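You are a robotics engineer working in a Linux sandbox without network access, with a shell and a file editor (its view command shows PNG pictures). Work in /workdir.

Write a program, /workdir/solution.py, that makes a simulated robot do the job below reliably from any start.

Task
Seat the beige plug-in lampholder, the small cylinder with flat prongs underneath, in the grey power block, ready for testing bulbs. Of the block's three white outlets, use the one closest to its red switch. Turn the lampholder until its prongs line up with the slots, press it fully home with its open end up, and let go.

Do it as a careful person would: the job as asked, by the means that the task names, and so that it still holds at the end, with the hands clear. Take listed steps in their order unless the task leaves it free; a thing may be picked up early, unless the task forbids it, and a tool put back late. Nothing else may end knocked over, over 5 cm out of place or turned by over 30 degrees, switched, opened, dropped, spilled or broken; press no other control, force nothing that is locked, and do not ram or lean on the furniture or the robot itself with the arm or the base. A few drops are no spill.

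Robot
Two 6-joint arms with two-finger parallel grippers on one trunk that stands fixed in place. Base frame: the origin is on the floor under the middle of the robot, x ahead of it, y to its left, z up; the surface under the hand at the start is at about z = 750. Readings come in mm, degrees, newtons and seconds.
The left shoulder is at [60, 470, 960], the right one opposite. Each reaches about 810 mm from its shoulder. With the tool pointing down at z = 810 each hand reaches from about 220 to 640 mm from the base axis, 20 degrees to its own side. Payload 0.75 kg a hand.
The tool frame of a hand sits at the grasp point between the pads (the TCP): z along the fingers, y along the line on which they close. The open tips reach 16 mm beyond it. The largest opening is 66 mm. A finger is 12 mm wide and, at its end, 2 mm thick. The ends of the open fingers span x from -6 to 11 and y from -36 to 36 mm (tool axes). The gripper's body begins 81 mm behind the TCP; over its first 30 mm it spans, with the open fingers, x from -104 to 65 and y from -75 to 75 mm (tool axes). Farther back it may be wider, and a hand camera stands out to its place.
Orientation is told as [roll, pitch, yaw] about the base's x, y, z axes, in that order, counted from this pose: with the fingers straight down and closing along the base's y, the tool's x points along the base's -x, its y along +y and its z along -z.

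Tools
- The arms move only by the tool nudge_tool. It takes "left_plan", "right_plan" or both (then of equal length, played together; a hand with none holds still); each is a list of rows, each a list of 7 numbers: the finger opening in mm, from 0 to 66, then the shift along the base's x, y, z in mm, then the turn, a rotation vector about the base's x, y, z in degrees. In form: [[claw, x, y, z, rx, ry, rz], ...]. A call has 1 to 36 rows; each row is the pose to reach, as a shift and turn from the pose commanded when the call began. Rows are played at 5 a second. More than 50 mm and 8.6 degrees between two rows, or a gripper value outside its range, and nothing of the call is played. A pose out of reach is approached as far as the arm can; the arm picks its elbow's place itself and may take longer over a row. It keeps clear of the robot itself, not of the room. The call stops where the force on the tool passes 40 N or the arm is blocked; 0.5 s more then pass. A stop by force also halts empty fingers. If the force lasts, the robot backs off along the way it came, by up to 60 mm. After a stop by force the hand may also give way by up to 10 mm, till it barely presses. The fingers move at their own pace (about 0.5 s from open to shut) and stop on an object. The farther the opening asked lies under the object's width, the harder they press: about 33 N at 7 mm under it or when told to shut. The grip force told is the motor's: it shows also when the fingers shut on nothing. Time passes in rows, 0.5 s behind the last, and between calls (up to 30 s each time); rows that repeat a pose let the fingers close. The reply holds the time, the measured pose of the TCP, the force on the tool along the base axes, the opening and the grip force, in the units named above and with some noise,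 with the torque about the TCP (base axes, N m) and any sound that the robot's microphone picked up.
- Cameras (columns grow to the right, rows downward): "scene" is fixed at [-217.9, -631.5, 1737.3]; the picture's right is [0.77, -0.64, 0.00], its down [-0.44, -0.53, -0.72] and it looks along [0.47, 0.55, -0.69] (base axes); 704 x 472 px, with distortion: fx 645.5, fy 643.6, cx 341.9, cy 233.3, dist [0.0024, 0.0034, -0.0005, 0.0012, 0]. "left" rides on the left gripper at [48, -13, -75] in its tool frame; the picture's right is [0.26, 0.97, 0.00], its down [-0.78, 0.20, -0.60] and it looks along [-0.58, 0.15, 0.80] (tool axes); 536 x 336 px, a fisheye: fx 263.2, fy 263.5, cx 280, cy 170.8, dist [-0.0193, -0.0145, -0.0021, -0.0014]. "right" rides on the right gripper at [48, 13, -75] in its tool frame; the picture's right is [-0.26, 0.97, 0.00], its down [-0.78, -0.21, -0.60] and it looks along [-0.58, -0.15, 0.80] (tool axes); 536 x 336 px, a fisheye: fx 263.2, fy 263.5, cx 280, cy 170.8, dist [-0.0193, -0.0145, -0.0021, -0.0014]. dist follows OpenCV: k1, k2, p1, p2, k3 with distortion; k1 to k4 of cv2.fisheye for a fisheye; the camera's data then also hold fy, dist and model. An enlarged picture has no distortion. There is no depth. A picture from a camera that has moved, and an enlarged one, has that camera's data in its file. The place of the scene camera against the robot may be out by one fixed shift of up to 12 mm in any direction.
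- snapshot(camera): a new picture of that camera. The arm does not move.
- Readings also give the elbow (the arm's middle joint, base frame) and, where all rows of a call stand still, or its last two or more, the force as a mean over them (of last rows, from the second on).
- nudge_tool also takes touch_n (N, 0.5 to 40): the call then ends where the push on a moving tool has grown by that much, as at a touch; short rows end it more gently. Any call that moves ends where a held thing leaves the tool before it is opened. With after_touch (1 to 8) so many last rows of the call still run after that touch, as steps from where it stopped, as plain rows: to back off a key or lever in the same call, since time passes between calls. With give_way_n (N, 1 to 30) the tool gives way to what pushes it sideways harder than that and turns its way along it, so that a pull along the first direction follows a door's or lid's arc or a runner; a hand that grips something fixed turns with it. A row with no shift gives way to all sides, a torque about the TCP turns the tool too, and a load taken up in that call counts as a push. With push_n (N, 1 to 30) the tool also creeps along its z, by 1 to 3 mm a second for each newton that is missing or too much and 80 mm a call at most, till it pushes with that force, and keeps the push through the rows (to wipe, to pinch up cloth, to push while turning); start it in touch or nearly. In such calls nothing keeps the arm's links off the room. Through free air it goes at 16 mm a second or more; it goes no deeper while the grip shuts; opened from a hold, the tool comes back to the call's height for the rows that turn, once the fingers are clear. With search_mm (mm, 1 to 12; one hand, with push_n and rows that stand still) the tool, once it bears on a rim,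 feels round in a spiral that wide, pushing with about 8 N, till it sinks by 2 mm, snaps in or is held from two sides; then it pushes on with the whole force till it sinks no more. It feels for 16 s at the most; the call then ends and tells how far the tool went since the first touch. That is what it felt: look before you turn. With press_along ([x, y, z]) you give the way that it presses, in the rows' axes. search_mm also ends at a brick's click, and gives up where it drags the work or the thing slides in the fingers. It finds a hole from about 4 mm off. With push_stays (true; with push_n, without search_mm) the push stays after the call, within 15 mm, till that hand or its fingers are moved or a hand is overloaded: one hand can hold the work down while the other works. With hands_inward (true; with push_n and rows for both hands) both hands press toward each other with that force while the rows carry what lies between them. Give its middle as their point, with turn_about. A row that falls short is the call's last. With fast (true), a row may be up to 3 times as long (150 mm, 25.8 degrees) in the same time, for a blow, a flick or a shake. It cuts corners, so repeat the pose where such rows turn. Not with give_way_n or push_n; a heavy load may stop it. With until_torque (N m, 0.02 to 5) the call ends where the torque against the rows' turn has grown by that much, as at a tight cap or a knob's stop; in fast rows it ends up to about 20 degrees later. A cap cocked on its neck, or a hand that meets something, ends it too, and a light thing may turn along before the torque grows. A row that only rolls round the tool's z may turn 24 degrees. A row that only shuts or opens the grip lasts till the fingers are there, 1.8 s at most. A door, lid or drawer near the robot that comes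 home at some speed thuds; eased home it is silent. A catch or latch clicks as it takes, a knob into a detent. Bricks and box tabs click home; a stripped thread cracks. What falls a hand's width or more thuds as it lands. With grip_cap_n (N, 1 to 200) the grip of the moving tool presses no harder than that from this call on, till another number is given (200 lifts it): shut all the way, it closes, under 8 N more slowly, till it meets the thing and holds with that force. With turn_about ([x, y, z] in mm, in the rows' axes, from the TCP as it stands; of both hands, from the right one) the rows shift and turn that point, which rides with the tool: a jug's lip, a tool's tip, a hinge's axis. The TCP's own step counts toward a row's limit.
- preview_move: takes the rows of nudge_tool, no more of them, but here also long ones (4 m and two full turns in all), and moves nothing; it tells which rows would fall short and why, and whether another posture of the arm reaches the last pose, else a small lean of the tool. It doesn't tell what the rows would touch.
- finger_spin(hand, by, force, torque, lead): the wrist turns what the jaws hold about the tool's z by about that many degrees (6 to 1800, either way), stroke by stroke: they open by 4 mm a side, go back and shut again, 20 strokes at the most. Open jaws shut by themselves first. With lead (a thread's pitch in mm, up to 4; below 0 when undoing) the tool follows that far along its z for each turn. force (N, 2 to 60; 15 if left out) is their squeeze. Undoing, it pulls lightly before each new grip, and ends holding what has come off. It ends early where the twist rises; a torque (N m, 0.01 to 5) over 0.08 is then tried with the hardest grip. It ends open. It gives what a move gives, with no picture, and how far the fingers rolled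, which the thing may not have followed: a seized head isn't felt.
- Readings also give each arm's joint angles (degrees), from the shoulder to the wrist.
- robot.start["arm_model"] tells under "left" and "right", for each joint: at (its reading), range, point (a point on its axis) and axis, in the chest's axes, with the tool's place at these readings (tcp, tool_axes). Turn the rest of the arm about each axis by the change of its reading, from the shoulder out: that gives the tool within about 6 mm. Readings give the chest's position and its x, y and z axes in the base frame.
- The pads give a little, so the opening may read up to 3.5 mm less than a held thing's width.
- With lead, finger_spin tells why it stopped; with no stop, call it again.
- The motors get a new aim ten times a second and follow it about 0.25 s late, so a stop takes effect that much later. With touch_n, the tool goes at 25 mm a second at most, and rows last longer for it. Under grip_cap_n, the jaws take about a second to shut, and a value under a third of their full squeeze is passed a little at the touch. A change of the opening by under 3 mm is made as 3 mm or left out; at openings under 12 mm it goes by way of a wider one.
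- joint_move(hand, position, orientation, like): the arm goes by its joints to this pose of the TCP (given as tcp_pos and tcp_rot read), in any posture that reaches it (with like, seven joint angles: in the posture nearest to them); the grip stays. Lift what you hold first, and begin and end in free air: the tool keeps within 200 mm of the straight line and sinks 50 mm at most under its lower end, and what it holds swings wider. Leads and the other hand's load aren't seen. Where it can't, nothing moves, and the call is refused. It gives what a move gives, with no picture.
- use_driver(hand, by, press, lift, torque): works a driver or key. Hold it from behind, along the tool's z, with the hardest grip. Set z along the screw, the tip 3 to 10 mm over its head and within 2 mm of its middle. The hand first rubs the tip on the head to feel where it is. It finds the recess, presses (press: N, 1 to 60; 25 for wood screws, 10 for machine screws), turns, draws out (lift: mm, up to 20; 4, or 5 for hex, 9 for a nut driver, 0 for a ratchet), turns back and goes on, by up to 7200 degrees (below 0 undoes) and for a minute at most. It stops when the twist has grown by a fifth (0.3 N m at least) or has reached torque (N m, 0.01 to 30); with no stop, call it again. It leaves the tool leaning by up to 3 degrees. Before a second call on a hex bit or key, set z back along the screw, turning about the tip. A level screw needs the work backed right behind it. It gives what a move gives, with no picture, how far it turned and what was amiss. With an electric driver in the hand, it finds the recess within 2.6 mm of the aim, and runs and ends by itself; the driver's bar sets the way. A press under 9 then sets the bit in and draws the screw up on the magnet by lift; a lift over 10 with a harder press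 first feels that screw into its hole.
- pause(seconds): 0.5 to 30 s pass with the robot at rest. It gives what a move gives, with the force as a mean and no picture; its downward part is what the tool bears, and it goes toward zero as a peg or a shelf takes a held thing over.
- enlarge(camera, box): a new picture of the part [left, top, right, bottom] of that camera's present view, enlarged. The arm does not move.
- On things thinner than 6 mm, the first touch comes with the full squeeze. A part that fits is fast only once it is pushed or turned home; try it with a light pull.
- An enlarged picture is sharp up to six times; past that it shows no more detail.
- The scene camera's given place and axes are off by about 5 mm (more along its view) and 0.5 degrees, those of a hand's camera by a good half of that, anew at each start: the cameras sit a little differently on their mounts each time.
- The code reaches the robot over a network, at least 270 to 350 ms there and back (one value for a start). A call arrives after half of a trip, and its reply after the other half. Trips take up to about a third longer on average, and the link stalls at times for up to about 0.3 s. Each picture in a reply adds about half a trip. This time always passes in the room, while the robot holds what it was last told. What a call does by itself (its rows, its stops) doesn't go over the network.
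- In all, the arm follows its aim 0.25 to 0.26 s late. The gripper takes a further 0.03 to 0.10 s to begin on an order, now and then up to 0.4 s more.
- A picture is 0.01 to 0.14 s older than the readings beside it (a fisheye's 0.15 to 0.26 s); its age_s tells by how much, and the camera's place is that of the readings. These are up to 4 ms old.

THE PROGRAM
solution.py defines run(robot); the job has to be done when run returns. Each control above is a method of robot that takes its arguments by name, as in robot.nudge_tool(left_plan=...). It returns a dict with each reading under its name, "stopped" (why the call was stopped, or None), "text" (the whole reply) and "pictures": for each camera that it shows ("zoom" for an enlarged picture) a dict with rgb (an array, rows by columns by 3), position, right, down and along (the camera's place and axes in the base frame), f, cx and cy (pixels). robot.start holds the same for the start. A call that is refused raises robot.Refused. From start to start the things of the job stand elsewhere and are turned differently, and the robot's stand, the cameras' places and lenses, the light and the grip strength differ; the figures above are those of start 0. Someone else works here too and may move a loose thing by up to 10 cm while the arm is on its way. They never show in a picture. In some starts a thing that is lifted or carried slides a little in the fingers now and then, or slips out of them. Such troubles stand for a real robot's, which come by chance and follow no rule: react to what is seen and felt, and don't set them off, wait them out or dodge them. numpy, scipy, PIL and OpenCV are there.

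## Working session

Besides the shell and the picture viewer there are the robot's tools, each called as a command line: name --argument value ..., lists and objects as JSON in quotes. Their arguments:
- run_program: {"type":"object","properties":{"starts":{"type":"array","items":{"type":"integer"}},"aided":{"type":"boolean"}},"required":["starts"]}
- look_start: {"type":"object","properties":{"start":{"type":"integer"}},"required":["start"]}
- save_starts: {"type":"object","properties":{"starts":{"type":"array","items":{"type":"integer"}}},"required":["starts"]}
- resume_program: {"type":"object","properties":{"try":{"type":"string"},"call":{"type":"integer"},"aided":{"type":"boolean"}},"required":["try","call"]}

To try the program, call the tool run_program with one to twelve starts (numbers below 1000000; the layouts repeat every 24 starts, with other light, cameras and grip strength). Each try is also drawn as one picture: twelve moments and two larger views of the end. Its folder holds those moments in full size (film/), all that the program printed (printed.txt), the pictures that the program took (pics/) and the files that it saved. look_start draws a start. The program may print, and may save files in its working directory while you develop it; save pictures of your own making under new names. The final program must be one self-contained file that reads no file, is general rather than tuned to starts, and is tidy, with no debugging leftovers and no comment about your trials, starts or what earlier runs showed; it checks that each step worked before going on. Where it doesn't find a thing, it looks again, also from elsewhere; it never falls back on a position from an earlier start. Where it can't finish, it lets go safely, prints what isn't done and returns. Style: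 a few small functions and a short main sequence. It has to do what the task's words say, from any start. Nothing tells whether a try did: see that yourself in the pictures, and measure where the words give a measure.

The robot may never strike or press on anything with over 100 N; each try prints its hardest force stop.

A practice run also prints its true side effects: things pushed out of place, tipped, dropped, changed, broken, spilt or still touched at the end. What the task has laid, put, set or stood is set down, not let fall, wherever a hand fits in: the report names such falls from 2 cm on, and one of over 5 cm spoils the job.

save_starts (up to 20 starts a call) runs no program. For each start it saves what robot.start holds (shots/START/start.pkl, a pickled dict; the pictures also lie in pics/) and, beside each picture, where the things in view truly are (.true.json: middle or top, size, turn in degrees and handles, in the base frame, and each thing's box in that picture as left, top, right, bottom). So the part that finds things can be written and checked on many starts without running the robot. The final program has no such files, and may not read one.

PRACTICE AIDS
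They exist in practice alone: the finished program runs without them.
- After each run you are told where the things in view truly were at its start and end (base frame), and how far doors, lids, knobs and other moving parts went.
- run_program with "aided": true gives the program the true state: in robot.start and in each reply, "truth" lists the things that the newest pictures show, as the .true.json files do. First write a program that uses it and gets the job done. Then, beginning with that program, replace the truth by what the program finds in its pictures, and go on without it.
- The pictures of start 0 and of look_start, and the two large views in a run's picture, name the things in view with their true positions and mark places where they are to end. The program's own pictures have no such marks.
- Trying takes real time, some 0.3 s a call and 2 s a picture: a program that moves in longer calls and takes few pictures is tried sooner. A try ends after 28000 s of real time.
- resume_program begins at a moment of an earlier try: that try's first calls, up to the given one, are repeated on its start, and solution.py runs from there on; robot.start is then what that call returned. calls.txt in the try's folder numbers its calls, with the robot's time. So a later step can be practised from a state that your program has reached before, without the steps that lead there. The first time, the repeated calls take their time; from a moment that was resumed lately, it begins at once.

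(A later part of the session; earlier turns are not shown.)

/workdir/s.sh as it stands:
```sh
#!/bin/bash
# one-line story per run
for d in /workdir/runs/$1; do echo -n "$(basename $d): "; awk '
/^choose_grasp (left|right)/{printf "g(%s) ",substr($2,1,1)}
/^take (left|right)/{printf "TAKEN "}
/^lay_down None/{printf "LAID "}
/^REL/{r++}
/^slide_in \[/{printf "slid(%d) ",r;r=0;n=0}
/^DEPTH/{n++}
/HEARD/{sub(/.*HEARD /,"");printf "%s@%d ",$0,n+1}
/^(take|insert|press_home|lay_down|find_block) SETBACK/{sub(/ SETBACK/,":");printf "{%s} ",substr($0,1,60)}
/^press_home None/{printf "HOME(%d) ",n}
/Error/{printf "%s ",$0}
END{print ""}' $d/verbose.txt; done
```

run_program --starts '[152,153,154,155,156,157,158,159]' --aided true

```text
start 152: the program ran to its end; ended at 121 s after 74 calls; force stops 0; side effects: none; picture: runs/063_start152/film.png
truly, at the start (base frame, mm): plug-in lampholder middle [367.0, 94.0, 778.0], turned -130.0 degrees; right bench outlet middle [490.0, -45.0, 781.0], turned -90.0 degrees; reset button middle [480.0, -84.0, 792.0], slid to -0.0 (shut 0.0, open 3.0); power block switch middle [490.0, -142.0, 794.0], turned to -12.0 degrees (shut -12.0, open 12.0); test button middle [500.0, -84.0, 792.0], slid to -0.0 (shut 0.0, open 3.0); dimmer knob middle [490.0, -213.0, 797.0], turned to 135.0 degrees (shut -135.0, open 135.0); pliers middle [433.0, -249.0, 758.0], turned 88.0 degrees; outlet tester middle [578.0, 159.0, 763.0], turned -107.0 degrees; voltage pen button middle [588.0, -14.0, 770.0], slid to -0.0 (shut 0.0, open 2.0); battery cap middle [575.0, 73.0, 759.0], turned 99.0 degrees; voltage pen middle [585.0, 0.0, 759.0], turned 99.0 degrees; insulating tape middle [500.0, -322.0, 759.0], turned -90.0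 degrees; cross screwdriver middle [595.0, -225.0, 765.0], turned -84.0 degrees; fourth lampholder middle [529.0, 453.0, 767.0], turned to 0.0 degrees (shut -2.0, open 2.0); extension cord middle [442.0, 538.0, 754.0]; split cord end middle [438.0, 538.0, 752.0], turned -90.0 degrees
truly, at the end (base frame, mm): plug-in lampholder middle [491.0, -45.0, 803.0], turned -91.0 degrees; right bench outlet middle [490.0, -45.0, 781.0], turned -90.0 degrees; reset button middle [480.0, -84.0, 792.0], slid to -0.0 (shut 0.0, open 3.0); test button middle [500.0, -84.0, 792.0], slid to -0.0 (shut 0.0, open 3.0); voltage pen button middle [588.0, -14.0, 770.0], slid to -0.0 (shut 0.0, open 2.0); battery cap middle [575.0, 73.0, 759.0], turned 99.0 degrees; voltage pen middle [585.0, 0.0, 759.0], turned 99.0 degrees; power block switch middle [490.0, -142.0, 794.0], turned to -12.0 degrees (shut -12.0, open 12.0); outlet tester middle [578.0, 159.0, 763.0], turned -107.0 degrees; dimmer knob middle [490.0, -213.0, 797.0], turned to 135.0 degrees (shut -135.0, open 135.0); pliers middle [433.0, -249.0, 758.0], turned 88.0 degrees; chrome cover plate middle [700.0, -80.0, 760.0], turned -90.0 degrees; insulating tape middle [500.0, -322.0, 759.0], turned -90.0 degrees; cross screwdriver middle [595.0, -225.0, 765.0], turned -84.0 degrees; sponge middle [600.0, -520.0, 816.0]; parts dish middle [840.0, 45.0, 771.0], turned -90.0 degrees
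truly, parts that move: reset button slides from 0 (shut) to 3 (open) mm: -0 at the start, -0 to -0 on the way, -0 at the end; power block switch turns from -12 (shut) to 12 (open) degrees: -12 at the start, -12 to -12 on the way, -12 at the end; test button slides from 0 (shut) to 3 (open) mm: -0 at the start, -0 to -0 on the way, -0 at the end; dimmer knob turns from -135 (shut) to 135 (open) degrees: 135 at the start, 135 to 135 on the way, 135 at the end; voltage pen button slides from 0 (shut) to 2 (open) mm: -0 at the start, -0 to -0 on the way, -0 at the end; fourth lampholder turns from -2 (shut) to 2 (open) degrees: 0 at the start, 0 to 0 on the way, 0 at the end
The lampholder is plugged in.

start 153: the program ran to its end; ended at 125 s after 76 calls; force stops 0; side effects: none; picture: runs/063_start153/film.png
truly, at the start (base frame, mm): plug-in lampholder middle [332.0, 71.0, 778.0], turned -57.0 degrees; right bench outlet middle [490.0, 5.0, 781.0], turned -90.0 degrees; reset button middle [480.0, -34.0, 792.0], slid to -0.0 (shut 0.0, open 3.0); power block switch middle [490.0, -92.0, 794.0], turned to -12.0 degrees (shut -12.0, open 12.0); dimmer knob middle [490.0, -163.0, 797.0], turned to 135.0 degrees (shut -135.0, open 135.0); test button middle [500.0, -34.0, 792.0], slid to -0.0 (shut 0.0, open 3.0); pliers middle [433.0, -199.0, 758.0], turned 88.0 degrees; insulating tape middle [500.0, -272.0, 759.0], turned -90.0 degrees; cross screwdriver middle [595.0, -175.0, 765.0], turned -84.0 degrees; battery cap middle [575.0, 123.0, 759.0], turned 99.0 degrees; voltage pen middle [585.0, 50.0, 759.0], turned 99.0 degrees; outlet tester middle [578.0, 209.0, 763.0], turned -107.0 degrees
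truly, at the end (base frame, mm): plug-in lampholder middle [489.0, 5.0, 803.0], turned -90.0 degrees; right bench outlet middle [490.0, 5.0, 781.0], turned -90.0 degrees; reset button middle [480.0, -34.0, 792.0], slid to -0.0 (shut 0.0, open 3.0); test button middle [500.0, -34.0, 792.0], slid to -0.0 (shut 0.0, open 3.0); power block switch middle [490.0, -92.0, 794.0], turned to -12.0 degrees (shut -12.0, open 12.0); dimmer knob middle [490.0, -163.0, 797.0], turned to 135.0 degrees (shut -135.0, open 135.0); voltage pen button middle [588.0, 36.0, 770.0], slid to -0.0 (shut 0.0, open 2.0); voltage pen middle [585.0, 50.0, 759.0], turned 99.0 degrees; cross screwdriver middle [595.0, -175.0, 765.0], turned -84.0 degrees; pliers middle [433.0, -199.0, 758.0], turned 88.0 degrees; battery cap middle [575.0, 123.0, 759.0], turned 99.0 degrees; chrome cover plate middle [700.0, -30.0, 760.0], turned -90.0 degrees; insulating tape middle [500.0, -272.0, 759.0], turned -90.0 degrees; outlet tester middle [578.0, 209.0, 763.0], turned -107.0 degrees; fourth lampholder middle [529.0, 503.0, 767.0], turned to 0.0 degrees (shut -2.0, open 2.0); extension cord middle [443.0, 588.0, 754.0]
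truly, parts that move: reset button slides from 0 (shut) to 3 (open) mm: -0 at the start, -0 to -0 on the way, -0 at the end; power block switch turns from -12 (shut) to 12 (open) degrees: -12 at the start, -12 to -12 on the way, -12 at the end; dimmer knob turns from -135 (shut) to 135 (open) degrees: 135 at the start, 135 to 135 on the way, 135 at the end; test button slides from 0 (shut) to 3 (open) mm: -0 at the start, -0 to -0 on the way, -0 at the end; voltage pen button slides from 0 (shut) to 2 (open) mm: -0 at the start, -0 to -0 on the way, -0 at the end; fourth lampholder turns from -2 (shut) to 2 (open) degrees: 0 at the start, 0 to 0 on the way, 0 at the end
The lampholder is plugged in.

start 154: the program ran to its end; ended at 223 s after 136 calls; force stops 1, the hardest at 40 N; side effects: none; picture: runs/063_start154/film.png
truly, at the start (base frame, mm): plug-in lampholder middle [385.0, 167.0, 778.0], turned -40.0 degrees; right bench outlet middle [490.0, 5.0, 781.0], turned -90.0 degrees; power block switch middle [490.0, -92.0, 794.0], turned to -12.0 degrees (shut -12.0, open 12.0); reset button middle [480.0, -34.0, 792.0], slid to -0.0 (shut 0.0, open 3.0); dimmer knob middle [490.0, -163.0, 797.0], turned to 135.0 degrees (shut -135.0, open 135.0); test button middle [500.0, -34.0, 792.0], slid to -0.0 (shut 0.0, open 3.0); outlet tester middle [578.0, 209.0, 763.0], turned -107.0 degrees; pliers middle [433.0, -199.0, 758.0], turned 88.0 degrees; battery cap middle [575.0, 123.0, 759.0], turned 99.0 degrees; fourth lampholder middle [529.0, 503.0, 767.0], turned to 0.0 degrees (shut -2.0, open 2.0); insulating tape middle [500.0, -272.0, 759.0], turned -90.0 degrees; voltage pen middle [585.0, 50.0, 759.0], turned 99.0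 degrees; cross screwdriver middle [595.0, -175.0, 765.0], turned -84.0 degrees; extension cord middle [443.0, 588.0, 754.0]; split cord end middle [438.0, 588.0, 752.0], turned -90.0 degrees; mounting crossbar middle [625.0, 509.0, 751.0], turned -111.0 degrees
truly, at the end (base frame, mm): plug-in lampholder middle [490.0, 5.0, 803.0], turned 90.0 degrees; right bench outlet middle [490.0, 5.0, 781.0], turned -90.0 degrees; reset button middle [480.0, -34.0, 792.0], slid to -0.0 (shut 0.0, open 3.0); test button middle [500.0, -34.0, 792.0], slid to -0.0 (shut 0.0, open 3.0); power block switch middle [490.0, -92.0, 794.0], turned to -12.0 degrees (shut -12.0, open 12.0); dimmer knob middle [490.0, -163.0, 797.0], turned to 135.0 degrees (shut -135.0, open 135.0); voltage pen middle [585.0, 50.0, 759.0], turned 99.0 degrees; pliers middle [433.0, -199.0, 758.0], turned 88.0 degrees; battery cap middle [575.0, 123.0, 759.0], turned 99.0 degrees; cross screwdriver middle [595.0, -175.0, 765.0], turned -84.0 degrees; chrome cover plate middle [700.0, -30.0, 760.0], turned -90.0 degrees; insulating tape middle [500.0, -272.0, 759.0], turned -90.0 degrees; outlet tester middle [578.0, 209.0, 763.0], turned -107.0 degrees; fourth lampholder middle [529.0, 503.0, 767.0], turned to 0.0 degrees (shut -2.0, open 2.0); split cord end middle [438.0, 588.0, 752.0], turned -90.0 degrees; extension cord middle [443.0, 588.0, 754.0]
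truly, parts that move: power block switch turns from -12 (shut) to 12 (open) degrees: -12 at the start, -12 to -12 on the way, -12 at the end; reset button slides from 0 (shut) to 3 (open) mm: -0 at the start, -0 to -0 on the way, -0 at the end; dimmer knob turns from -135 (shut) to 135 (open) degrees: 135 at the start, 135 to 135 on the way, 135 at the end; test button slides from 0 (shut) to 3 (open) mm: -0 at the start, -0 to -0 on the way, -0 at the end; fourth lampholder turns from -2 (shut) to 2 (open) degrees: 0 at the start, 0 to 0 on the way, 0 at the end; voltage pen button slides from 0 (shut) to 2 (open) mm: -0 at the start, -0 to -0 on the way, -0 at the end
The lampholder is plugged in.

start 155: the program ran to its end; ended at 150 s after 97 calls; force stops 2, the hardest at 40 N; side effects: none; picture: runs/063_start155/film.png
truly, at the start (base frame, mm): plug-in lampholder middle [416.0, 81.0, 778.0], turned -33.0 degrees; right bench outlet middle [540.0, 5.0, 781.0], turned -90.0 degrees; dimmer knob middle [540.0, -163.0, 797.0], turned to 135.0 degrees (shut -135.0, open 135.0); pliers middle [483.0, -199.0, 758.0], turned 88.0 degrees; power block switch middle [540.0, -92.0, 794.0], turned to -12.0 degrees (shut -12.0, open 12.0); reset button middle [530.0, -34.0, 792.0], slid to -0.0 (shut 0.0, open 3.0); test button middle [550.0, -34.0, 792.0], slid to -0.0 (shut 0.0, open 3.0); insulating tape middle [550.0, -272.0, 759.0], turned -90.0 degrees; cross screwdriver middle [645.0, -175.0, 765.0], turned -84.0 degrees; voltage pen middle [635.0, 50.0, 759.0], turned 99.0 degrees; sponge middle [650.0, -470.0, 816.0]; chrome cover plate middle [750.0, -30.0, 760.0], turned -90.0 degrees
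truly, at the end (base frame, mm): plug-in lampholder middle [540.0, 5.0, 803.0], turned 90.0 degrees; right bench outlet middle [540.0, 5.0, 781.0], turned -90.0 degrees; reset button middle [530.0, -34.0, 792.0], slid to -0.0 (shut 0.0, open 3.0); test button middle [550.0, -34.0, 792.0], slid to -0.0 (shut 0.0, open 3.0); power block switch middle [540.0, -92.0, 794.0], turned to -12.0 degrees (shut -12.0, open 12.0); dimmer knob middle [540.0, -163.0, 797.0], turned to 135.0 degrees (shut -135.0, open 135.0); voltage pen button middle [638.0, 36.0, 770.0], slid to -0.0 (shut 0.0, open 2.0); voltage pen middle [635.0, 50.0, 759.0], turned 99.0 degrees; battery cap middle [625.0, 123.0, 759.0], turned 99.0 degrees; pliers middle [483.0, -199.0, 758.0], turned 88.0 degrees; cross screwdriver middle [645.0, -175.0, 765.0], turned -84.0 degrees; outlet tester middle [628.0, 209.0, 763.0], turned -107.0 degrees; chrome cover plate middle [750.0, -30.0, 760.0], turned -90.0 degrees; insulating tape middle [550.0, -272.0, 759.0], turned -90.0 degrees; fourth lampholder middle [579.0, 503.0, 767.0], turned to 0.0 degrees (shut -2.0, open 2.0); extension cord middle [493.0, 588.0, 754.0]
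truly, parts that move: dimmer knob turns from -135 (shut) to 135 (open) degrees: 135 at the start, 135 to 135 on the way, 135 at the end; power block switch turns from -12 (shut) to 12 (open) degrees: -12 at the start, -12 to -12 on the way, -12 at the end; reset button slides from 0 (shut) to 3 (open) mm: -0 at the start, -0 to -0 on the way, -0 at the end; test button slides from 0 (shut) to 3 (open) mm: -0 at the start, -0 to -0 on the way, -0 at the end; voltage pen button slides from 0 (shut) to 2 (open) mm: -0 at the start, -0 to -0 on the way, -0 at the end; fourth lampholder turns from -2 (shut) to 2 (open) degrees: 0 at the start, 0 to 0 on the way, 0 at the end
Setback: the lampholder is no longer where it was
The lampholder is plugged in.

start 156: the program ran to its end; ended at 197 s after 121 calls; force stops 0; side effects: none; picture: runs/063_start156/film.png
truly, at the start (base frame, mm): plug-in lampholder middle [452.0, 8.0, 778.0], turned 111.0 degrees; right bench outlet middle [540.0, 5.0, 781.0], turned -90.0 degrees; dimmer knob middle [540.0, -163.0, 797.0], turned to 135.0 degrees (shut -135.0, open 135.0); power block switch middle [540.0, -92.0, 794.0], turned to -12.0 degrees (shut -12.0, open 12.0); pliers middle [483.0, -199.0, 758.0], turned 88.0 degrees; reset button middle [530.0, -34.0, 792.0], slid to -0.0 (shut 0.0, open 3.0); test button middle [550.0, -34.0, 792.0], slid to -0.0 (shut 0.0, open 3.0); insulating tape middle [550.0, -272.0, 759.0], turned -90.0 degrees; cross screwdriver middle [645.0, -175.0, 765.0], turned -84.0 degrees; voltage pen middle [635.0, 50.0, 759.0], turned 99.0 degrees; battery cap middle [625.0, 123.0, 759.0], turned 99.0 degrees; chrome cover plate middle [750.0, -30.0, 760.0], turned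 -90.0 degrees; sponge middle [650.0, -470.0, 816.0]
truly, at the end (base frame, mm): plug-in lampholder middle [539.0, 5.0, 803.0], turned 91.0 degrees; right bench outlet middle [540.0, 5.0, 781.0], turned -90.0 degrees; reset button middle [530.0, -34.0, 792.0], slid to -0.0 (shut 0.0, open 3.0); test button middle [550.0, -34.0, 792.0], slid to -0.0 (shut 0.0, open 3.0); power block switch middle [540.0, -92.0, 794.0], turned to -12.0 degrees (shut -12.0, open 12.0); voltage pen button middle [638.0, 36.0, 770.0], slid to -0.0 (shut 0.0, open 2.0); dimmer knob middle [540.0, -163.0, 797.0], turned to 135.0 degrees (shut -135.0, open 135.0); voltage pen middle [635.0, 50.0, 759.0], turned 99.0 degrees; battery cap middle [625.0, 123.0, 759.0], turned 99.0 degrees; pliers middle [483.0, -199.0, 758.0], turned 88.0 degrees; cross screwdriver middle [645.0, -175.0, 765.0], turned -84.0 degrees; outlet tester middle [628.0, 209.0, 763.0], turned -107.0 degrees; chrome cover plate middle [750.0, -30.0, 760.0], turned -90.0 degrees; insulating tape middle [550.0, -272.0, 759.0], turned -90.0 degrees; sponge middle [650.0, -470.0, 816.0]; parts dish middle [890.0, 95.0, 771.0], turned -90.0 degrees
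truly, parts that move: dimmer knob turns from -135 (shut) to 135 (open) degrees: 135 at the start, 135 to 135 on the way, 135 at the end; power block switch turns from -12 (shut) to 12 (open) degrees: -12 at the start, -12 to -12 on the way, -12 at the end; reset button slides from 0 (shut) to 3 (open) mm: -0 at the start, -0 to -0 on the way, -0 at the end; test button slides from 0 (shut) to 3 (open) mm: -0 at the start, -0 to -0 on the way, -0 at the end; voltage pen button slides from 0 (shut) to 2 (open) mm: -0 at the start, -0 to -0 on the way, -0 at the end
Setback: the lampholder is no longer where it was
The lampholder is plugged in.

start 157: the program ran to its end; ended at 211 s after 126 calls; force stops 1, the hardest at 40 N; side effects: none; picture: runs/063_start157/film.png
truly, at the start (base frame, mm): plug-in lampholder middle [419.0, -23.0, 778.0], turned 28.0 degrees; right bench outlet middle [490.0, -95.0, 781.0], turned -90.0 degrees; dimmer knob middle [490.0, -263.0, 797.0], turned to 135.0 degrees (shut -135.0, open 135.0); power block switch middle [490.0, -192.0, 794.0], turned to -12.0 degrees (shut -12.0, open 12.0); reset button middle [480.0, -134.0, 792.0], slid to -0.0 (shut 0.0, open 3.0); pliers middle [433.0, -299.0, 758.0], turned 88.0 degrees; test button middle [500.0, -134.0, 792.0], slid to -0.0 (shut 0.0, open 3.0); insulating tape middle [500.0, -372.0, 759.0], turned -90.0 degrees; cross screwdriver middle [595.0, -275.0, 765.0], turned -84.0 degrees; battery cap middle [575.0, 23.0, 759.0], turned 99.0 degrees; outlet tester middle [578.0, 109.0, 763.0], turned -107.0 degrees; voltage pen middle [585.0, -50.0, 759.0], turned 99.0 degrees; chrome cover plate middle [700.0, -130.0, 760.0], turned -90.0 degrees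; sponge middle [600.0, -570.0, 816.0]
truly, at the end (base frame, mm): plug-in lampholder middle [491.0, -95.0, 803.0], turned 90.0 degrees; right bench outlet middle [490.0, -95.0, 781.0], turned -90.0 degrees; reset button middle [480.0, -134.0, 792.0], slid to -0.0 (shut 0.0, open 3.0); test button middle [500.0, -134.0, 792.0], slid to -0.0 (shut 0.0, open 3.0); power block switch middle [490.0, -192.0, 794.0], turned to -12.0 degrees (shut -12.0, open 12.0); voltage pen button middle [588.0, -64.0, 770.0], slid to -0.0 (shut 0.0, open 2.0); voltage pen middle [585.0, -50.0, 759.0], turned 99.0 degrees; battery cap middle [575.0, 23.0, 759.0], turned 99.0 degrees; dimmer knob middle [490.0, -263.0, 797.0], turned to 135.0 degrees (shut -135.0, open 135.0); outlet tester middle [578.0, 109.0, 763.0], turned -107.0 degrees; pliers middle [433.0, -299.0, 758.0], turned 88.0 degrees; cross screwdriver middle [595.0, -275.0, 765.0], turned -84.0 degrees; chrome cover plate middle [700.0, -130.0, 760.0], turned -90.0 degrees; fourth lampholder middle [529.0, 403.0, 767.0], turned to 0.0 degrees (shut -2.0, open 2.0); split cord end middle [438.0, 488.0, 752.0], turned -90.0 degrees; extension cord middle [442.0, 488.0, 754.0]
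truly, parts that move: dimmer knob turns from -135 (shut) to 135 (open) degrees: 135 at the start, 135 to 135 on the way, 135 at the end; power block switch turns from -12 (shut) to 12 (open) degrees: -12 at the start, -12 to -12 on the way, -12 at the end; reset button slides from 0 (shut) to 3 (open) mm: -0 at the start, -0 to -0 on the way, -0 at the end; test button slides from 0 (shut) to 3 (open) mm: -0 at the start, -0 to -0 on the way, -0 at the end; fourth lampholder turns from -2 (shut) to 2 (open) degrees: 0 at the start, 0 to 0 on the way, 0 at the end; voltage pen button slides from 0 (shut) to 2 (open) mm: -0 at the start, -0 to -0 on the way, -0 at the end
The lampholder is plugged in.

start 158: the program ran to its end; ended at 123 s after 81 calls; force stops 0; side effects: none; picture: runs/063_start158/film.png
truly, at the start (base frame, mm): plug-in lampholder middle [232.0, 33.0, 778.0], turned 32.0 degrees; right bench outlet middle [490.0, -95.0, 781.0], turned -90.0 degrees; power block switch middle [490.0, -192.0, 794.0], turned to -12.0 degrees (shut -12.0, open 12.0); dimmer knob middle [490.0, -263.0, 797.0], turned to 135.0 degrees (shut -135.0, open 135.0); reset button middle [480.0, -134.0, 792.0], slid to -0.0 (shut 0.0, open 3.0); test button middle [500.0, -134.0, 792.0], slid to -0.0 (shut 0.0, open 3.0); pliers middle [433.0, -299.0, 758.0], turned 88.0 degrees; cross screwdriver middle [595.0, -275.0, 765.0], turned -84.0 degrees; insulating tape middle [500.0, -372.0, 759.0], turned -90.0 degrees; voltage pen middle [585.0, -50.0, 759.0], turned 99.0 degrees; outlet tester middle [578.0, 109.0, 763.0], turned -107.0 degrees; battery cap middle [575.0, 23.0, 759.0], turned 99.0 degrees; chrome cover plate middle [700.0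, -130.0, 760.0], turned -90.0 degrees; sponge middle [600.0, -570.0, 816.0]; extension cord middle [442.0, 488.0, 754.0]
truly, at the end (base frame, mm): plug-in lampholder middle [489.0, -95.0, 803.0], turned -88.0 degrees; right bench outlet middle [490.0, -95.0, 781.0], turned -90.0 degrees; reset button middle [480.0, -134.0, 792.0], slid to -0.0 (shut 0.0, open 3.0); test button middle [500.0, -134.0, 792.0], slid to -0.0 (shut 0.0, open 3.0); power block switch middle [490.0, -192.0, 794.0], turned to -12.0 degrees (shut -12.0, open 12.0); dimmer knob middle [490.0, -263.0, 797.0], turned to 135.0 degrees (shut -135.0, open 135.0); voltage pen button middle [588.0, -64.0, 770.0], slid to -0.0 (shut 0.0, open 2.0); voltage pen middle [585.0, -50.0, 759.0], turned 99.0 degrees; pliers middle [433.0, -299.0, 758.0], turned 88.0 degrees; battery cap middle [575.0, 23.0, 759.0], turned 99.0 degrees; cross screwdriver middle [595.0, -275.0, 765.0], turned -84.0 degrees; insulating tape middle [500.0, -372.0, 759.0], turned -90.0 degrees; chrome cover plate middle [700.0, -130.0, 760.0], turned -90.0 degrees; outlet tester middle [578.0, 109.0, 763.0], turned -107.0 degrees; fourth lampholder middle [529.0, 403.0, 767.0], turned to 0.0 degrees (shut -2.0, open 2.0); extension cord middle [442.0, 488.0, 754.0]
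truly, parts that move: power block switch turns from -12 (shut) to 12 (open) degrees: -12 at the start, -12 to -12 on the way, -12 at the end; dimmer knob turns from -135 (shut) to 135 (open) degrees: 135 at the start, 135 to 135 on the way, 135 at the end; reset button slides from 0 (shut) to 3 (open) mm: -0 at the start, -0 to -0 on the way, -0 at the end; test button slides from 0 (shut) to 3 (open) mm: -0 at the start, -0 to -0 on the way, -0 at the end; third lampholder turns from -2 (shut) to 2 (open) degrees: 0 at the start, 0 to 0 on the way, 0 at the end; voltage pen button slides from 0 (shut) to 2 (open) mm: -0 at the start, -0 to -0 on the way, -0 at the end; fourth lampholder turns from -2 (shut) to 2 (open) degrees: 0 at the start, 0 to 0 on the way, 0 at the end
The lampholder is plugged in.

start 159: the program ran to its end; ended at 114 s after 69 calls; force stops 1, the hardest at 40 N; side effects: none; picture: runs/063_start159/film.png
truly, at the start (base frame, mm): plug-in lampholder middle [375.0, -35.0, 778.0], turned -112.0 degrees; right bench outlet middle [490.0, 5.0, 781.0], turned -90.0 degrees; dimmer knob middle [490.0, -163.0, 797.0], turned to 135.0 degrees (shut -135.0, open 135.0); power block switch middle [490.0, -92.0, 794.0], turned to -12.0 degrees (shut -12.0, open 12.0); reset button middle [480.0, -34.0, 792.0], slid to -0.0 (shut 0.0, open 3.0); test button middle [500.0, -34.0, 792.0], slid to -0.0 (shut 0.0, open 3.0); pliers middle [433.0, -199.0, 758.0], turned 88.0 degrees; insulating tape middle [500.0, -272.0, 759.0], turned -90.0 degrees; cross screwdriver middle [595.0, -175.0, 765.0], turned -84.0 degrees; voltage pen middle [585.0, 50.0, 759.0], turned 99.0 degrees; battery cap middle [575.0, 123.0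, 759.0], turned 99.0 degrees
truly, at the end (base frame, mm): plug-in lampholder middle [490.0, 5.0, 803.0], turned -88.0 degrees; right bench outlet middle [490.0, 5.0, 781.0], turned -90.0 degrees; reset button middle [480.0, -34.0, 792.0], slid to -0.0 (shut 0.0, open 3.0); test button middle [500.0, -34.0, 792.0], slid to -0.0 (shut 0.0, open 3.0); voltage pen button middle [588.0, 36.0, 770.0], slid to -0.0 (shut 0.0, open 2.0); voltage pen middle [585.0, 50.0, 759.0], turned 99.0 degrees; power block switch middle [490.0, -92.0, 794.0], turned to -12.0 degrees (shut -12.0, open 12.0); battery cap middle [575.0, 123.0, 759.0], turned 99.0 degrees; outlet tester middle [578.0, 209.0, 763.0], turned -107.0 degrees; dimmer knob middle [490.0, -163.0, 797.0], turned to 135.0 degrees (shut -135.0, open 135.0); chrome cover plate middle [700.0, -30.0, 760.0], turned -90.0 degrees; cross screwdriver middle [595.0, -175.0, 765.0], turned -84.0 degrees; pliers middle [433.0, -199.0, 758.0], turned 88.0 degrees; insulating tape middle [500.0, -272.0, 759.0], turned -90.0 degrees; sponge middle [600.0, -470.0, 816.0]; parts dish middle [840.0, 95.0, 771.0], turned -90.0 degrees
truly, parts that move: dimmer knob turns from -135 (shut) to 135 (open) degrees: 135 at the start, 135 to 135 on the way, 135 at the end; power block switch turns from -12 (shut) to 12 (open) degrees: -12 at the start, -12 to -12 on the way, -12 at the end; reset button slides from 0 (shut) to 3 (open) mm: -0 at the start, -0 to -0 on the way, -0 at the end; test button slides from 0 (shut) to 3 (open) mm: -0 at the start, -0 to -0 on the way, -0 at the end; fourth lampholder turns from -2 (shut) to 2 (open) degrees: 0 at the start, 0 to 0 on the way, 0 at the end; voltage pen button slides from 0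 (shut) to 2 (open) mm: -0 at the start, -0 to -0 on the way, -0 at the end
The lampholder is plugged in.
```

```bash
cd /workdir && ./s.sh '063*'
```

```text
063_start152: g(l) g(l) TAKEN slid(3) snap@10 HOME(12) 
063_start153: g(l) g(r) TAKEN slid(3) snap@12 HOME(14) 
063_start154: g(l) g(l) g(l) g(l) TAKEN LAID g(r) TAKEN slid(3) snap@11 HOME(13) 
063_start155: g(l) g(l) {take: the lampholder is no longer where it was} g(r) TAKEN slid(3) HOME(12) 
063_start156: g(l) g(l) {take: the lampholder is no longer where it was} g(r) TAKEN LAID g(l) TAKEN slid(3) snap@10 HOME(12) 
063_start157: g(r) g(r) g(l) g(l) TAKEN LAID g(r) g(r) TAKEN slid(3) snap@9 HOME(11) 
063_start158: g(l) g(r) TAKEN slid(3) snap@12 HOME(14) 
063_start159: g(r) g(l) TAKEN slid(3) snap@10 HOME(12) 
```

```bash
cd /workdir && cp solution_061.py solution.py && cat src/*.py | diff - solution.py && echo same && wc -l solution.py && ls
```

```text
same
1100 solution.py
d.sh
dev
f.sh
m.png
m0.png
m1.png
m2.png
mk.sh
mont.py
p.sh
pics
q.sh
res_plug.pkl
res_rest.pkl
runs
s.sh
set_back.pkl
set_rest.pkl
shots
solution.py
solution_061.py
src
src_035
src_041
src_043
src_048
src_056
src_060
src_061
src_v1
start0
t.py
tl.py
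tl2.py
v.sh
```

```bash
cd /workdir && sed -n 1,420p solution.py
```

```text
"""Seat the plug-in lampholder in the outlet next to the power block's red switch.

The hand takes the lampholder from the side with leaning fingers, so that its own
camera sees prongs and slots in one picture.  The arm's readings are a few degrees
out, so every fine move is measured in that camera.  Poses are 4 x 4 matrices (mm).
"""
import contextlib
import itertools

import cv2
import numpy as np
from scipy.spatial.transform import Rotation

TABLE_Z = 750.0
# Lampholder: origin in the middle of its underside, z to the open end, prongs apart along y.
RADIUS, HEIGHT, PRONG_LENGTH, PRONG_GAP = 17.5, 40.0, 16.5, 6.35
# Block: origin on the face of the outlet to be used, z up, y away from the switch.
FACE_Z = TABLE_Z + 40.0
OUTLETS_Y = (0.0, 50.0, 100.0)
SWITCH, RESET = np.array([0.0, -97.0, 8.0]), np.array([-10.0, -39.0, 4.0])


# ---------------------------------------------------------------- geometry

def pose(shift=(0, 0, 0), turn=(0, 0, 0)):
    """The pose with this position and rotation vector (degrees)."""
    T = np.eye(4)
    T[:3, :3] = Rotation.from_rotvec(np.asarray(turn, float), degrees=True).as_matrix()
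    T[:3, 3] = shift
    return T


def place(T, points):
    return np.asarray(points, float) @ T[:3, :3].T + T[:3, 3]


def difference(a, b):
    """Shift and rotation vector, in base axes, that lead from pose a to pose b."""
    turn = Rotation.from_matrix(b[:3, :3] @ a[:3, :3].T).as_rotvec(degrees=True)
    return np.r_[b[:3, 3] - a[:3, 3], turn]


def moved(T, step):
    """Pose T after a shift and a turn about its own origin, both in base axes."""
    return pose(T[:3, 3] + step[:3], step[3:]) @ pose(-T[:3, 3]) @ T


DOWN = pose(turn=(0, 180, 0))
inv, norm = np.linalg.inv, np.linalg.norm


def leaning(position, azimuth, lean):
    """Tool pose whose fingers point down and, by lean degrees, toward the azimuth."""
    return pose(position, (0, 0, azimuth)) @ pose(turn=(0, -lean, 0)) @ DOWN


def ring(radius, z=0.0, count=48):
    a = np.linspace(0, 2 * np.pi, count, endpoint=False)
    return np.c_[radius * np.cos(a), radius * np.sin(a), np.full(count, z)]


def corners(low, high):
    return np.array(list(itertools.product(*zip(low, high))), float)


def rounded_square(half_x, half_y, radius):
    arc = ring(radius, count=16) @ pose(turn=(0, 0, 11.25))[:3, :3].T
    return arc + np.sign(arc) * (half_x - radius, half_y - radius, 0)


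def project(pic, points):
    """Pixels of base-frame points in a picture."""
    x, y, z = np.moveaxis((points - np.asarray(pic["position"]))
                          @ np.array([pic["right"], pic["down"], pic["along"]]).T, -1, 0)
    if pic.get("model") == "fisheye":
        r = np.hypot(x, y) + 1e-9
        angle = np.minimum(np.arctan2(r, z), 1.4)
        scale = angle * np.polyval([*pic["dist"][::-1], 1], angle ** 2) / r
    else:
        scale = 1 / np.maximum(z, 1e-3)
    return np.stack([pic["cx"] + pic["f"] * x * scale,
                     pic["cy"] + pic.get("fy", pic["f"]) * y * scale], -1)


# ---------------------------------------------------------------- pictures

BODY = np.vstack([ring(RADIUS - 0.5), ring(RADIUS, 0.5), ring(RADIUS, HEIGHT - 1), ring(RADIUS - 1, HEIGHT)])
PRONGS = [corners((-3.1, y - 0.6, -PRONG_LENGTH), (3.1, y + 0.6, 0)) for y in (-PRONG_GAP, PRONG_GAP)]
MOUTH = ring(14, HEIGHT)
PLATE = rounded_square(18, 18, 6)
HOLES = [ring(2.5, count=12) + (-11.5, 0, 0)] + [
    rounded_square(3.95, 1.2, 0.1) + (0, y, 0) for y in (-PRONG_GAP, PRONG_GAP)]
YELLOW_BUTTON, BLACK_BUTTON = (corners((x - 4.9, -45.9, -0.7), (x + 4.9, -32.1, 4.8)) for x in (-10, 10))
ROCKER = place(pose((0, -97, 2), (-12, 0, 0)), corners((-9.3, -14.8, -4), (9.3, 14.8, 5.5))).clip((-99, -199, -0.7))


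def colour_cast(pic):
    """Gains that make the mostly grey room look grey in this camera."""
    rgb = pic["rgb"].reshape(-1, 3).astype(np.float32)
    rgb = rgb[(rgb.min(1) > 20) & (rgb.max(1) < 245)]
    return np.median(rgb[:, 1:2] / rgb, 0)


def balanced(pic, cast, blur):
    rgb = pic["rgb"].astype(np.float32)
    rgb = np.where(rgb.min(2, keepdims=True) > 245, rgb, rgb * cast)
    return cv2.GaussianBlur(rgb, (0, 0), blur)


def tints(rgb):
    """Redness and yellowness of each pixel, whatever its brightness."""
    log = np.log(rgb + 8)
    return log[..., 0] - log[..., 1], log[..., 1] - log[..., 2]


def ramp(value, low, high):
    return np.clip((value - low) / (high - low), 0, 1)


def beige(rgb):
    """How beige each pixel is.  Glare next to beige counts too; the yellows of brass and plastic do not."""
    red, yellow = tints(rgb)
    tint = ramp(yellow, 0.04, 0.10) * ramp(yellow, 0.6, 0.4) * ramp(red - yellow, 0.15, 0.05)
    return np.maximum(tint, ramp(rgb.max(2), 230, 245) * ramp(cv2.blur(tint, (41, 41)), 0.1, 0.25))


def sample(image, pixels):
    """Values at these pixels; NaN outside the picture."""
    return cv2.remap(image, pixels.astype(np.float32), None, cv2.INTER_LINEAR,
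                     borderMode=cv2.BORDER_CONSTANT, borderValue=(np.nan,) * 3)


def hull(pic, T, points):
    """The points of a convex shape at pose T that form its outline in the picture."""
    pixels = project(pic, place(T, points)).astype(np.float32)
    return points[cv2.convexHull(pixels, clockwise=True, returnPoints=False)[:, 0]]


def cover(pic, T, *shapes, grow=0):
    """Mask of the pixels that convex shapes at pose T cover."""
    mask = np.zeros(pic["rgb"].shape[:2], np.uint8)
    for points in shapes:
        pixels = project(pic, place(T, hull(pic, T, points))).clip(-1e4, 1e4)
        cv2.fillConvexPoly(mask, np.round(pixels * 8).astype(np.int32), 1, shift=3)
    return cv2.dilate(mask, None, iterations=grow) > 0


def along(polygon, spacing=1.0):
    """Evenly spaced points on a closed polygon, and its direction at each."""
    closed = np.vstack([polygon, polygon[:1]])
    length = np.r_[0, np.cumsum(norm(np.diff(closed, axis=0), axis=1))]
    marks = np.arange(spacing / 2, length[-1], spacing)
    points, ahead = (np.stack([np.interp(marks + d, length, c) for c in closed.T], 1) for d in (0, 0.05))
    return points, ahead - points


def fit_edges(pic, image, outline, start, reaches, leeway):
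    """Move a pose until its outline lies on edges: of colour, or where a grey image falls outward.

    outline(T) gives points and directions in the thing's own frame, reaches how far (pixels)
    edges are sought in each round, leeway how far (mm, degrees) the pose may be from start.
    Returns the pose and how many outline points lie on an edge, of how many in view.
    """
    T, stiffness = start, np.diag(1 / np.square(np.asarray(leeway, float)))
    for reach in reaches:
        points, directions = outline(T)
        pixels = project(pic, place(T, points))
        tangent = project(pic, place(T, points + directions)) - pixels
        normal = tangent[:, ::-1] * (-1, 1) / (norm(tangent, axis=1, keepdims=True) + 1e-9)
        offsets = np.linspace(-reach, reach, 41)
        profile = sample(image, pixels[:, None] + normal[:, None] * offsets[:, None])
        fall = np.nan_to_num(profile[:, :-4] - profile[:, 4:])
        if image.ndim == 3:
            fall, profile = norm(fall, axis=2), profile[..., 0]
        best = (fall * (1 - 0.5 * (offsets[2:-2] / reach) ** 2)).argmax(1)
        visible = np.isfinite(profile[:, 16:25]).all(1)
        if visible.sum() < 20:
            return start, 0, 0
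        strength = fall[np.arange(len(best)), best] * visible
        trust = ramp(strength / (np.percentile(strength[visible], 75) + 1e-6), 0.1, 0.3)
        gap = offsets[2:-2][best]
        slopes = np.stack([((project(pic, place(moved(T, step), points)) - pixels) * normal).sum(1) * 10
                           for step in 0.1 * np.eye(6)], 1)
        step, spread = np.zeros(6), reach / 2
        for _ in range(5):
            weight = trust / (1 + ((gap - slopes @ step) / spread) ** 2) ** 2 / reach ** 2
            step = np.linalg.solve(slopes.T * weight @ slopes + stiffness,
                                   slopes.T * weight @ gap + stiffness @ difference(T, start))
            spread = max(0.7 * spread, 1.0)
        T = moved(T, step)
    return T, int((trust * (abs(gap - slopes @ step) < 1.5)).sum()), int(visible.sum())


# ---------------------------------------------------------------- seeing the lampholder

MIDDLE = (0, 0, HEIGHT / 2)
TIPS = pose((0, 0, -PRONG_LENGTH))
END_FOR_END = pose((0, 0, HEIGHT), (180, 0, 0))
PLAIN = 10.0        # area (mm²) of brass from which the prongs count as seen


def best_of(scored):
    """Of pairs of a thing and its score, the one with the highest score."""
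    return max(scored, key=lambda pair: pair[1])


def edge_colours(rgb):
    """Brightness and tints, scaled so that an edge in any of them counts alike."""
    red, yellow = tints(rgb)
    return np.dstack([np.log(rgb[..., 1] + 8), 2 * red, 4 * np.minimum(yellow, 0.25)])


def fit_body(pic, rgb, starts, leeway, guide=None):
    """Fit the body's outline from each start, first roughly to a guiding mask if there is one.

    Returns the best pose and how well (0 to 1) edges and colour suit it."""
    def outline(T):
        return along(hull(pic, T, BODY))
    colour, edges, fits = beige(rgb), edge_colours(rgb), []
    for T in starts:
        if guide is not None:
            size = pic["f"] * RADIUS / norm(place(T, MIDDLE) - pic["position"])
            reaches = size * np.array([0.7, 0.6, 0.5, 0.35, 0.25, 0.15])
            T = fit_edges(pic, cv2.blur(guide, (7, 7)), outline, T, reaches, leeway)[0]
        T, found, visible = fit_edges(pic, edges, outline, T, (10, 7, 5, 4, 4), leeway)
        inside = cover(pic, T, BODY)
        plausible = norm(T[:3, 3] - starts[0][:3, 3]) < 110
        fits.append((T, plausible * found / (visible + 20) * colour[inside].sum() / (inside.sum() + 1)))
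    return best_of(fits)


def fit_prongs(pic, rgb, T):
    """Turn the pose about its axis to where the prongs cover brass; returns it and that area (mm²)."""
    warmth, on_body = sum(tints(rgb)), cover(pic, T, BODY, grow=2)
    beside = warmth[cover(pic, T, np.vstack([ring(11), ring(11, -PRONG_LENGTH)])) & ~on_body]
    ground, warmest = np.percentile(np.r_[beside, 0], (25, 90)).clip(0.02)      # brass in shadow is faint
    brass = np.where(on_body, ramp(warmth, 0.4, 0.8),
                     ramp(warmth, ground, ground + np.clip(warmest - ground, 0.12, 0.4))) - 0.5
    if place(inv(T), pic["position"])[2] > 0:
        brass[on_body] = 0
    turns = np.arange(0, 180, 2)
    scores = np.array([brass[cover(pic, T @ pose(turn=(0, 0, a)), *PRONGS)].sum() for a in turns])
    scores = sum(np.roll(scores, k) for k in (-1, 0, 1)) / 3
    pixel = norm(T[:3, 3] - pic["position"]) / pic["f"]
    return T @ pose(turn=(0, 0, turns[scores.argmax()])), 2 * scores.max() * pixel ** 2


def fit_ends(pic, rgb, T, needed):
    """Fit the prongs; at the other end if more of them shows there, and at least the needed area."""
    fit, other = fit_prongs(pic, rgb, T), fit_prongs(pic, rgb, T @ END_FOR_END)
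    return other if other[1] > max(fit[1], needed) else fit


def fit_whole(pic, rgb, start):
    """Refine a pose on the outlines of body and prongs together."""
    def outline(T):
        parts = [along(hull(pic, T, BODY))]
        if place(inv(T), pic["position"])[2] > HEIGHT + 5:
            parts.append(along(MOUTH, 1.5))
        for prong, other in (PRONGS, PRONGS[::-1]):
            points, directions = along(hull(pic, T, prong), 0.3)
            covered = cover(pic, T, BODY, other, grow=3).astype(np.float32)
            free = sample(covered, project(pic, place(T, points))[None])[0] == 0
            parts.append((points[free], directions[free]))
        return map(np.vstack, zip(*parts))
    return fit_edges(pic, edge_colours(rgb), outline, start, (5, 4, 3, 3), (3, 3, 3, 4, 4, 4))[0]


def ray(pic, pixel):
    """Unit vector through a pixel of an enlarged picture."""
    d = ((pixel[0] - pic["cx"]) * np.asarray(pic["right"]) + (pixel[1] - pic["cy"]) * np.asarray(pic["down"])
         + pic["f"] * np.asarray(pic["along"]))
    return d / norm(d)


def see_resting(pic, cast, near, reach):
    """Pose of the lampholder standing or lying within reach (mm) of a point, and how well body and prongs fit."""
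    rgb = balanced(pic, cast, 1.2)
    distance = norm(near - pic["position"])
    colour = beige(rgb) * cover(pic, pose(near), np.vstack([ring(reach, -35), ring(reach, 35)]), grow=15)
    brightness = rgb[..., 1] / np.percentile(np.r_[rgb[..., 1][colour > 0.5], 255], 90)
    turns = [(0, 0, 0)] + [90 * d for d in ring(1, count=12)[:6]]
    fits = []
    for guide in colour, colour * ramp(brightness, 0.35, 0.55):     # the second is without the glow on things nearby
        blob = cv2.GaussianBlur(guide, (0, 0), 0.5 * pic["f"] * RADIUS / distance, borderType=cv2.BORDER_CONSTANT)
        centre = pic["position"] + distance * ray(pic, cv2.minMaxLoc(blob)[3])
        starts = [pose(centre, turn) @ pose(np.negative(MIDDLE)) for turn in turns]
        fits.append(fit_body(pic, rgb, starts, (60, 60, 60, 6, 6, 20), guide))
    T, quality = best_of(fits)
    T, prongs = fit_ends(pic, rgb, T, PLAIN if T[2, 2] > 0.7 else -np.inf)
    return T, quality, prongs


# ---------------------------------------------------------------- seeing the block

CUBE = np.array(list(itertools.product((0, -1, 1), repeat=3)))


def grid(half, step, middle=(0, 0)):
    """Points of a level square; columns run along x, rows along y."""
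    marks = np.arange(-half, half + 1, step, dtype=np.float32)
    x, y = np.meshgrid(marks + middle[0], marks + middle[1])
    return np.dstack([x, y, 0 * x])


def contrast(brightness):
    """How much brighter each place is than its surroundings; 0 where it is unknown (NaN)."""
    known = np.isfinite(brightness).astype(np.float32)
    values = np.nan_to_num(brightness)
    around = cv2.blur(values, (13, 13)) / (cv2.blur(known, (13, 13)) + 1e-6)
    return np.clip((values - around) / 0.2, -1, 1) * known


def block_pattern():
    """The block's top from above, 2 mm a pixel: white outlets, red switch, yellow button."""
    x, y, _ = np.moveaxis(grid(126, 2)[:, 50:-50], 2, 0)
    plates = sum((abs(x) < 18) & (abs(y - middle) < 18) for middle in OUTLETS_Y).astype(np.float32)
    red = (abs(x - SWITCH[0]) < 10) & (abs(y - SWITCH[1]) < 15)
    yellow = (abs(x - RESET[0]) < 8) & (abs(y - RESET[1]) < 8)
    return np.dstack([contrast(plates), 3 * red, 8 * yellow]).astype(np.float32)


def block_marks(rgb):
    red, yellow = tints(rgb)
    return np.dstack([ramp(red - yellow, 0.2, 0.5), ramp(yellow - red, 0.15, 0.4)])


def match_block(pic, rgb, frames, reach):
    """A few distinct block poses, within reach (mm) of these frames, that suit its pattern best."""
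    brightness, marks, pattern = np.log(rgb[..., 1] + 8), block_marks(rgb), block_pattern()
    points = grid(reach + 126, 2)[:, 50:-50]
    matches = []
    for frame in frames:
        face, above = (project(pic, place(frame, points + (0, 0, z))) for z in (0, 5))
        view = np.dstack([contrast(sample(brightness, face)), np.nan_to_num(sample(marks, above))])
        _, score, _, spot = cv2.minMaxLoc(cv2.matchTemplate(view, pattern, cv2.TM_CCORR))
        matches.append((score, frame @ pose((2 * spot[0] - reach, 2 * spot[1] - reach, 0))))
    distinct = []
    for _, T in sorted(matches, key=lambda match: -match[0]):
        if all(norm(project(pic, T[:3, 3]) - project(pic, other[:3, 3])) > 6 for other in distinct):
            distinct.append(T)
    return distinct[:5]


def fit_block(pic, rgb, start, leeway, reaches_mm):
    """Fit the edges of outlets, buttons and switch; returns the pose and the length of edge (mm) found."""
    def outline(T, flat=(PLATE,)):
        polygons = [polygon + (0, y, 0) for y in OUTLETS_Y for polygon in flat]
        polygons += [hull(pic, T, ROCKER), hull(pic, T, YELLOW_BUTTON), hull(pic, T, BLACK_BUTTON)[::-1]]
        return map(np.vstack, zip(*map(along, polygons)))

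    def details(T):
        return outline(T, [PLATE] + [hole[::-1] for hole in HOLES])
    image = np.log(rgb[..., 0] + 8) + 0.5 * block_marks(rgb).sum(2)
    scale = pic["f"] / norm(start[:3, 3] - pic["position"])
    T = fit_edges(pic, image, outline, start, scale * np.array(reaches_mm), leeway)[0]
    return fit_edges(pic, image, details, T, (5, 4, 3, 3), leeway)[:2]


def agreement(pic, rgb, T):
    """How many spots along the outlets' rims are brighter inside than outside at this pose, and how many are not."""
    rim, brightness = along(PLATE, 2)[0], np.log(rgb[..., 0] + 8)
    inner, outer = (sample(brightness, project(pic, place(T, [rim * scale + (0, y, 0) for y in OUTLETS_Y])))
                    for scale in (0.92, 1.06))
    return (inner - outer > 0.08).sum(), (inner - outer <= 0.08).sum()


def see_block(pic, rgb, frames, reach):
    """The block's pose, or None.  The red switch, or the yellow button before it, must show in its place."""
    marks, best = block_marks(rgb), (120, None)
    for start in match_block(pic, rgb, frames, reach):
        T, _ = fit_block(pic, rgb, start, (30, 30, 30, 4, 4, 6), (8, 6, 4, 3, 2))
        shown = sum(np.nan_to_num(sample(marks, project(pic, place(T, grid(5, 1) + spot))))[..., k].mean() > 0.4
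                    for k, spot in enumerate((SWITCH, RESET)))
        good, bad = agreement(pic, rgb, T)
        score = good - bad / 2 + 40 * shown
        if shown and score > best[0]:
            best = score, T
    return best[1]


def best_fit(pic, rgb, block, starts, leeway, reaches_mm, cost):
    """The best of the block's fits from these starts; each mm and degree away from its last pose has a cost."""
    def score(fit):
        good, bad = agreement(pic, rgb, fit[0])
        return good - bad + 0.3 * fit[1] - np.dot(cost, norm(difference(block, fit[0]).reshape(2, 3), axis=1))
    return max((fit_block(pic, rgb, T, leeway, reaches_mm) for T in starts), key=score)[0]


def refit_block(pic, rgb, block):
    """The block's pose in a close picture, sought from many starts around its last one; None if it does not show."""
    best = block
    for shift, turn in ((8, 0), (0, 4), (4, 0)):
        starts = [moved(best, step) for step in np.c_[shift * CUBE, turn * CUBE]]
        best = best_fit(pic, rgb, block, starts, (8, 8, 8, 3, 3, 3), (6, 4, 3, 2, 1), (0, 2.5))
    best, _ = fit_block(pic, rgb, best, (5, 5, 5, 2, 2, 2), (1, 1))
    good, bad = agreement(pic, rgb, best)
    return best if good > max(2 * bad, 20) else None


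def track_block(pic, rgb, block):
    """The block's pose within some mm of its last one, and turned as before; None if it does not show there."""
    for starts in [block], [pose(3 * shift) @ block for shift in CUBE]:
        best = best_fit(pic, rgb, block, starts, (4, 4, 4, 0.1, 0.1, 0.1), (4, 3, 2, 1), (3, 0))
        good, bad = agreement(pic, rgb, best)
        if bad <= 0.2 * good:
            break
    return best if bad <= 0.7 * good else None


# ---------------------------------------------------------------- arms

OPEN, AJAR, NARROW, SHUT = 66.0, 49.0, 14.0, 0.0
EMPTY = 25.0        # shut fingers that come closer than this hold nothing
# How far (degrees) each joint's aim has to lead it, turning backward and forward.
LEADS = np.array([(-0.2, -2.4, 0, -0.75, -0.25, -0.3, -0.3), (0.2, -0.2, 0, 0.15, 0.3, 0.2, 0.3)])
STIFFNESS = np.array([43, 265, np.inf, 227, 45, 37, 20])    # of the joints, N m per radian
GRIP = np.array([0, 0, 28.0])       # where the lampholder is held, in its own frame
ON_TOP = np.array([6, 0, 11.5])     # where its open end is when the fingertips bear on it, in the tool's frame
# The gripper's shape in the tool's frame: fingers shut on the lampholder, their tips and backs ajar, and the rest.
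```

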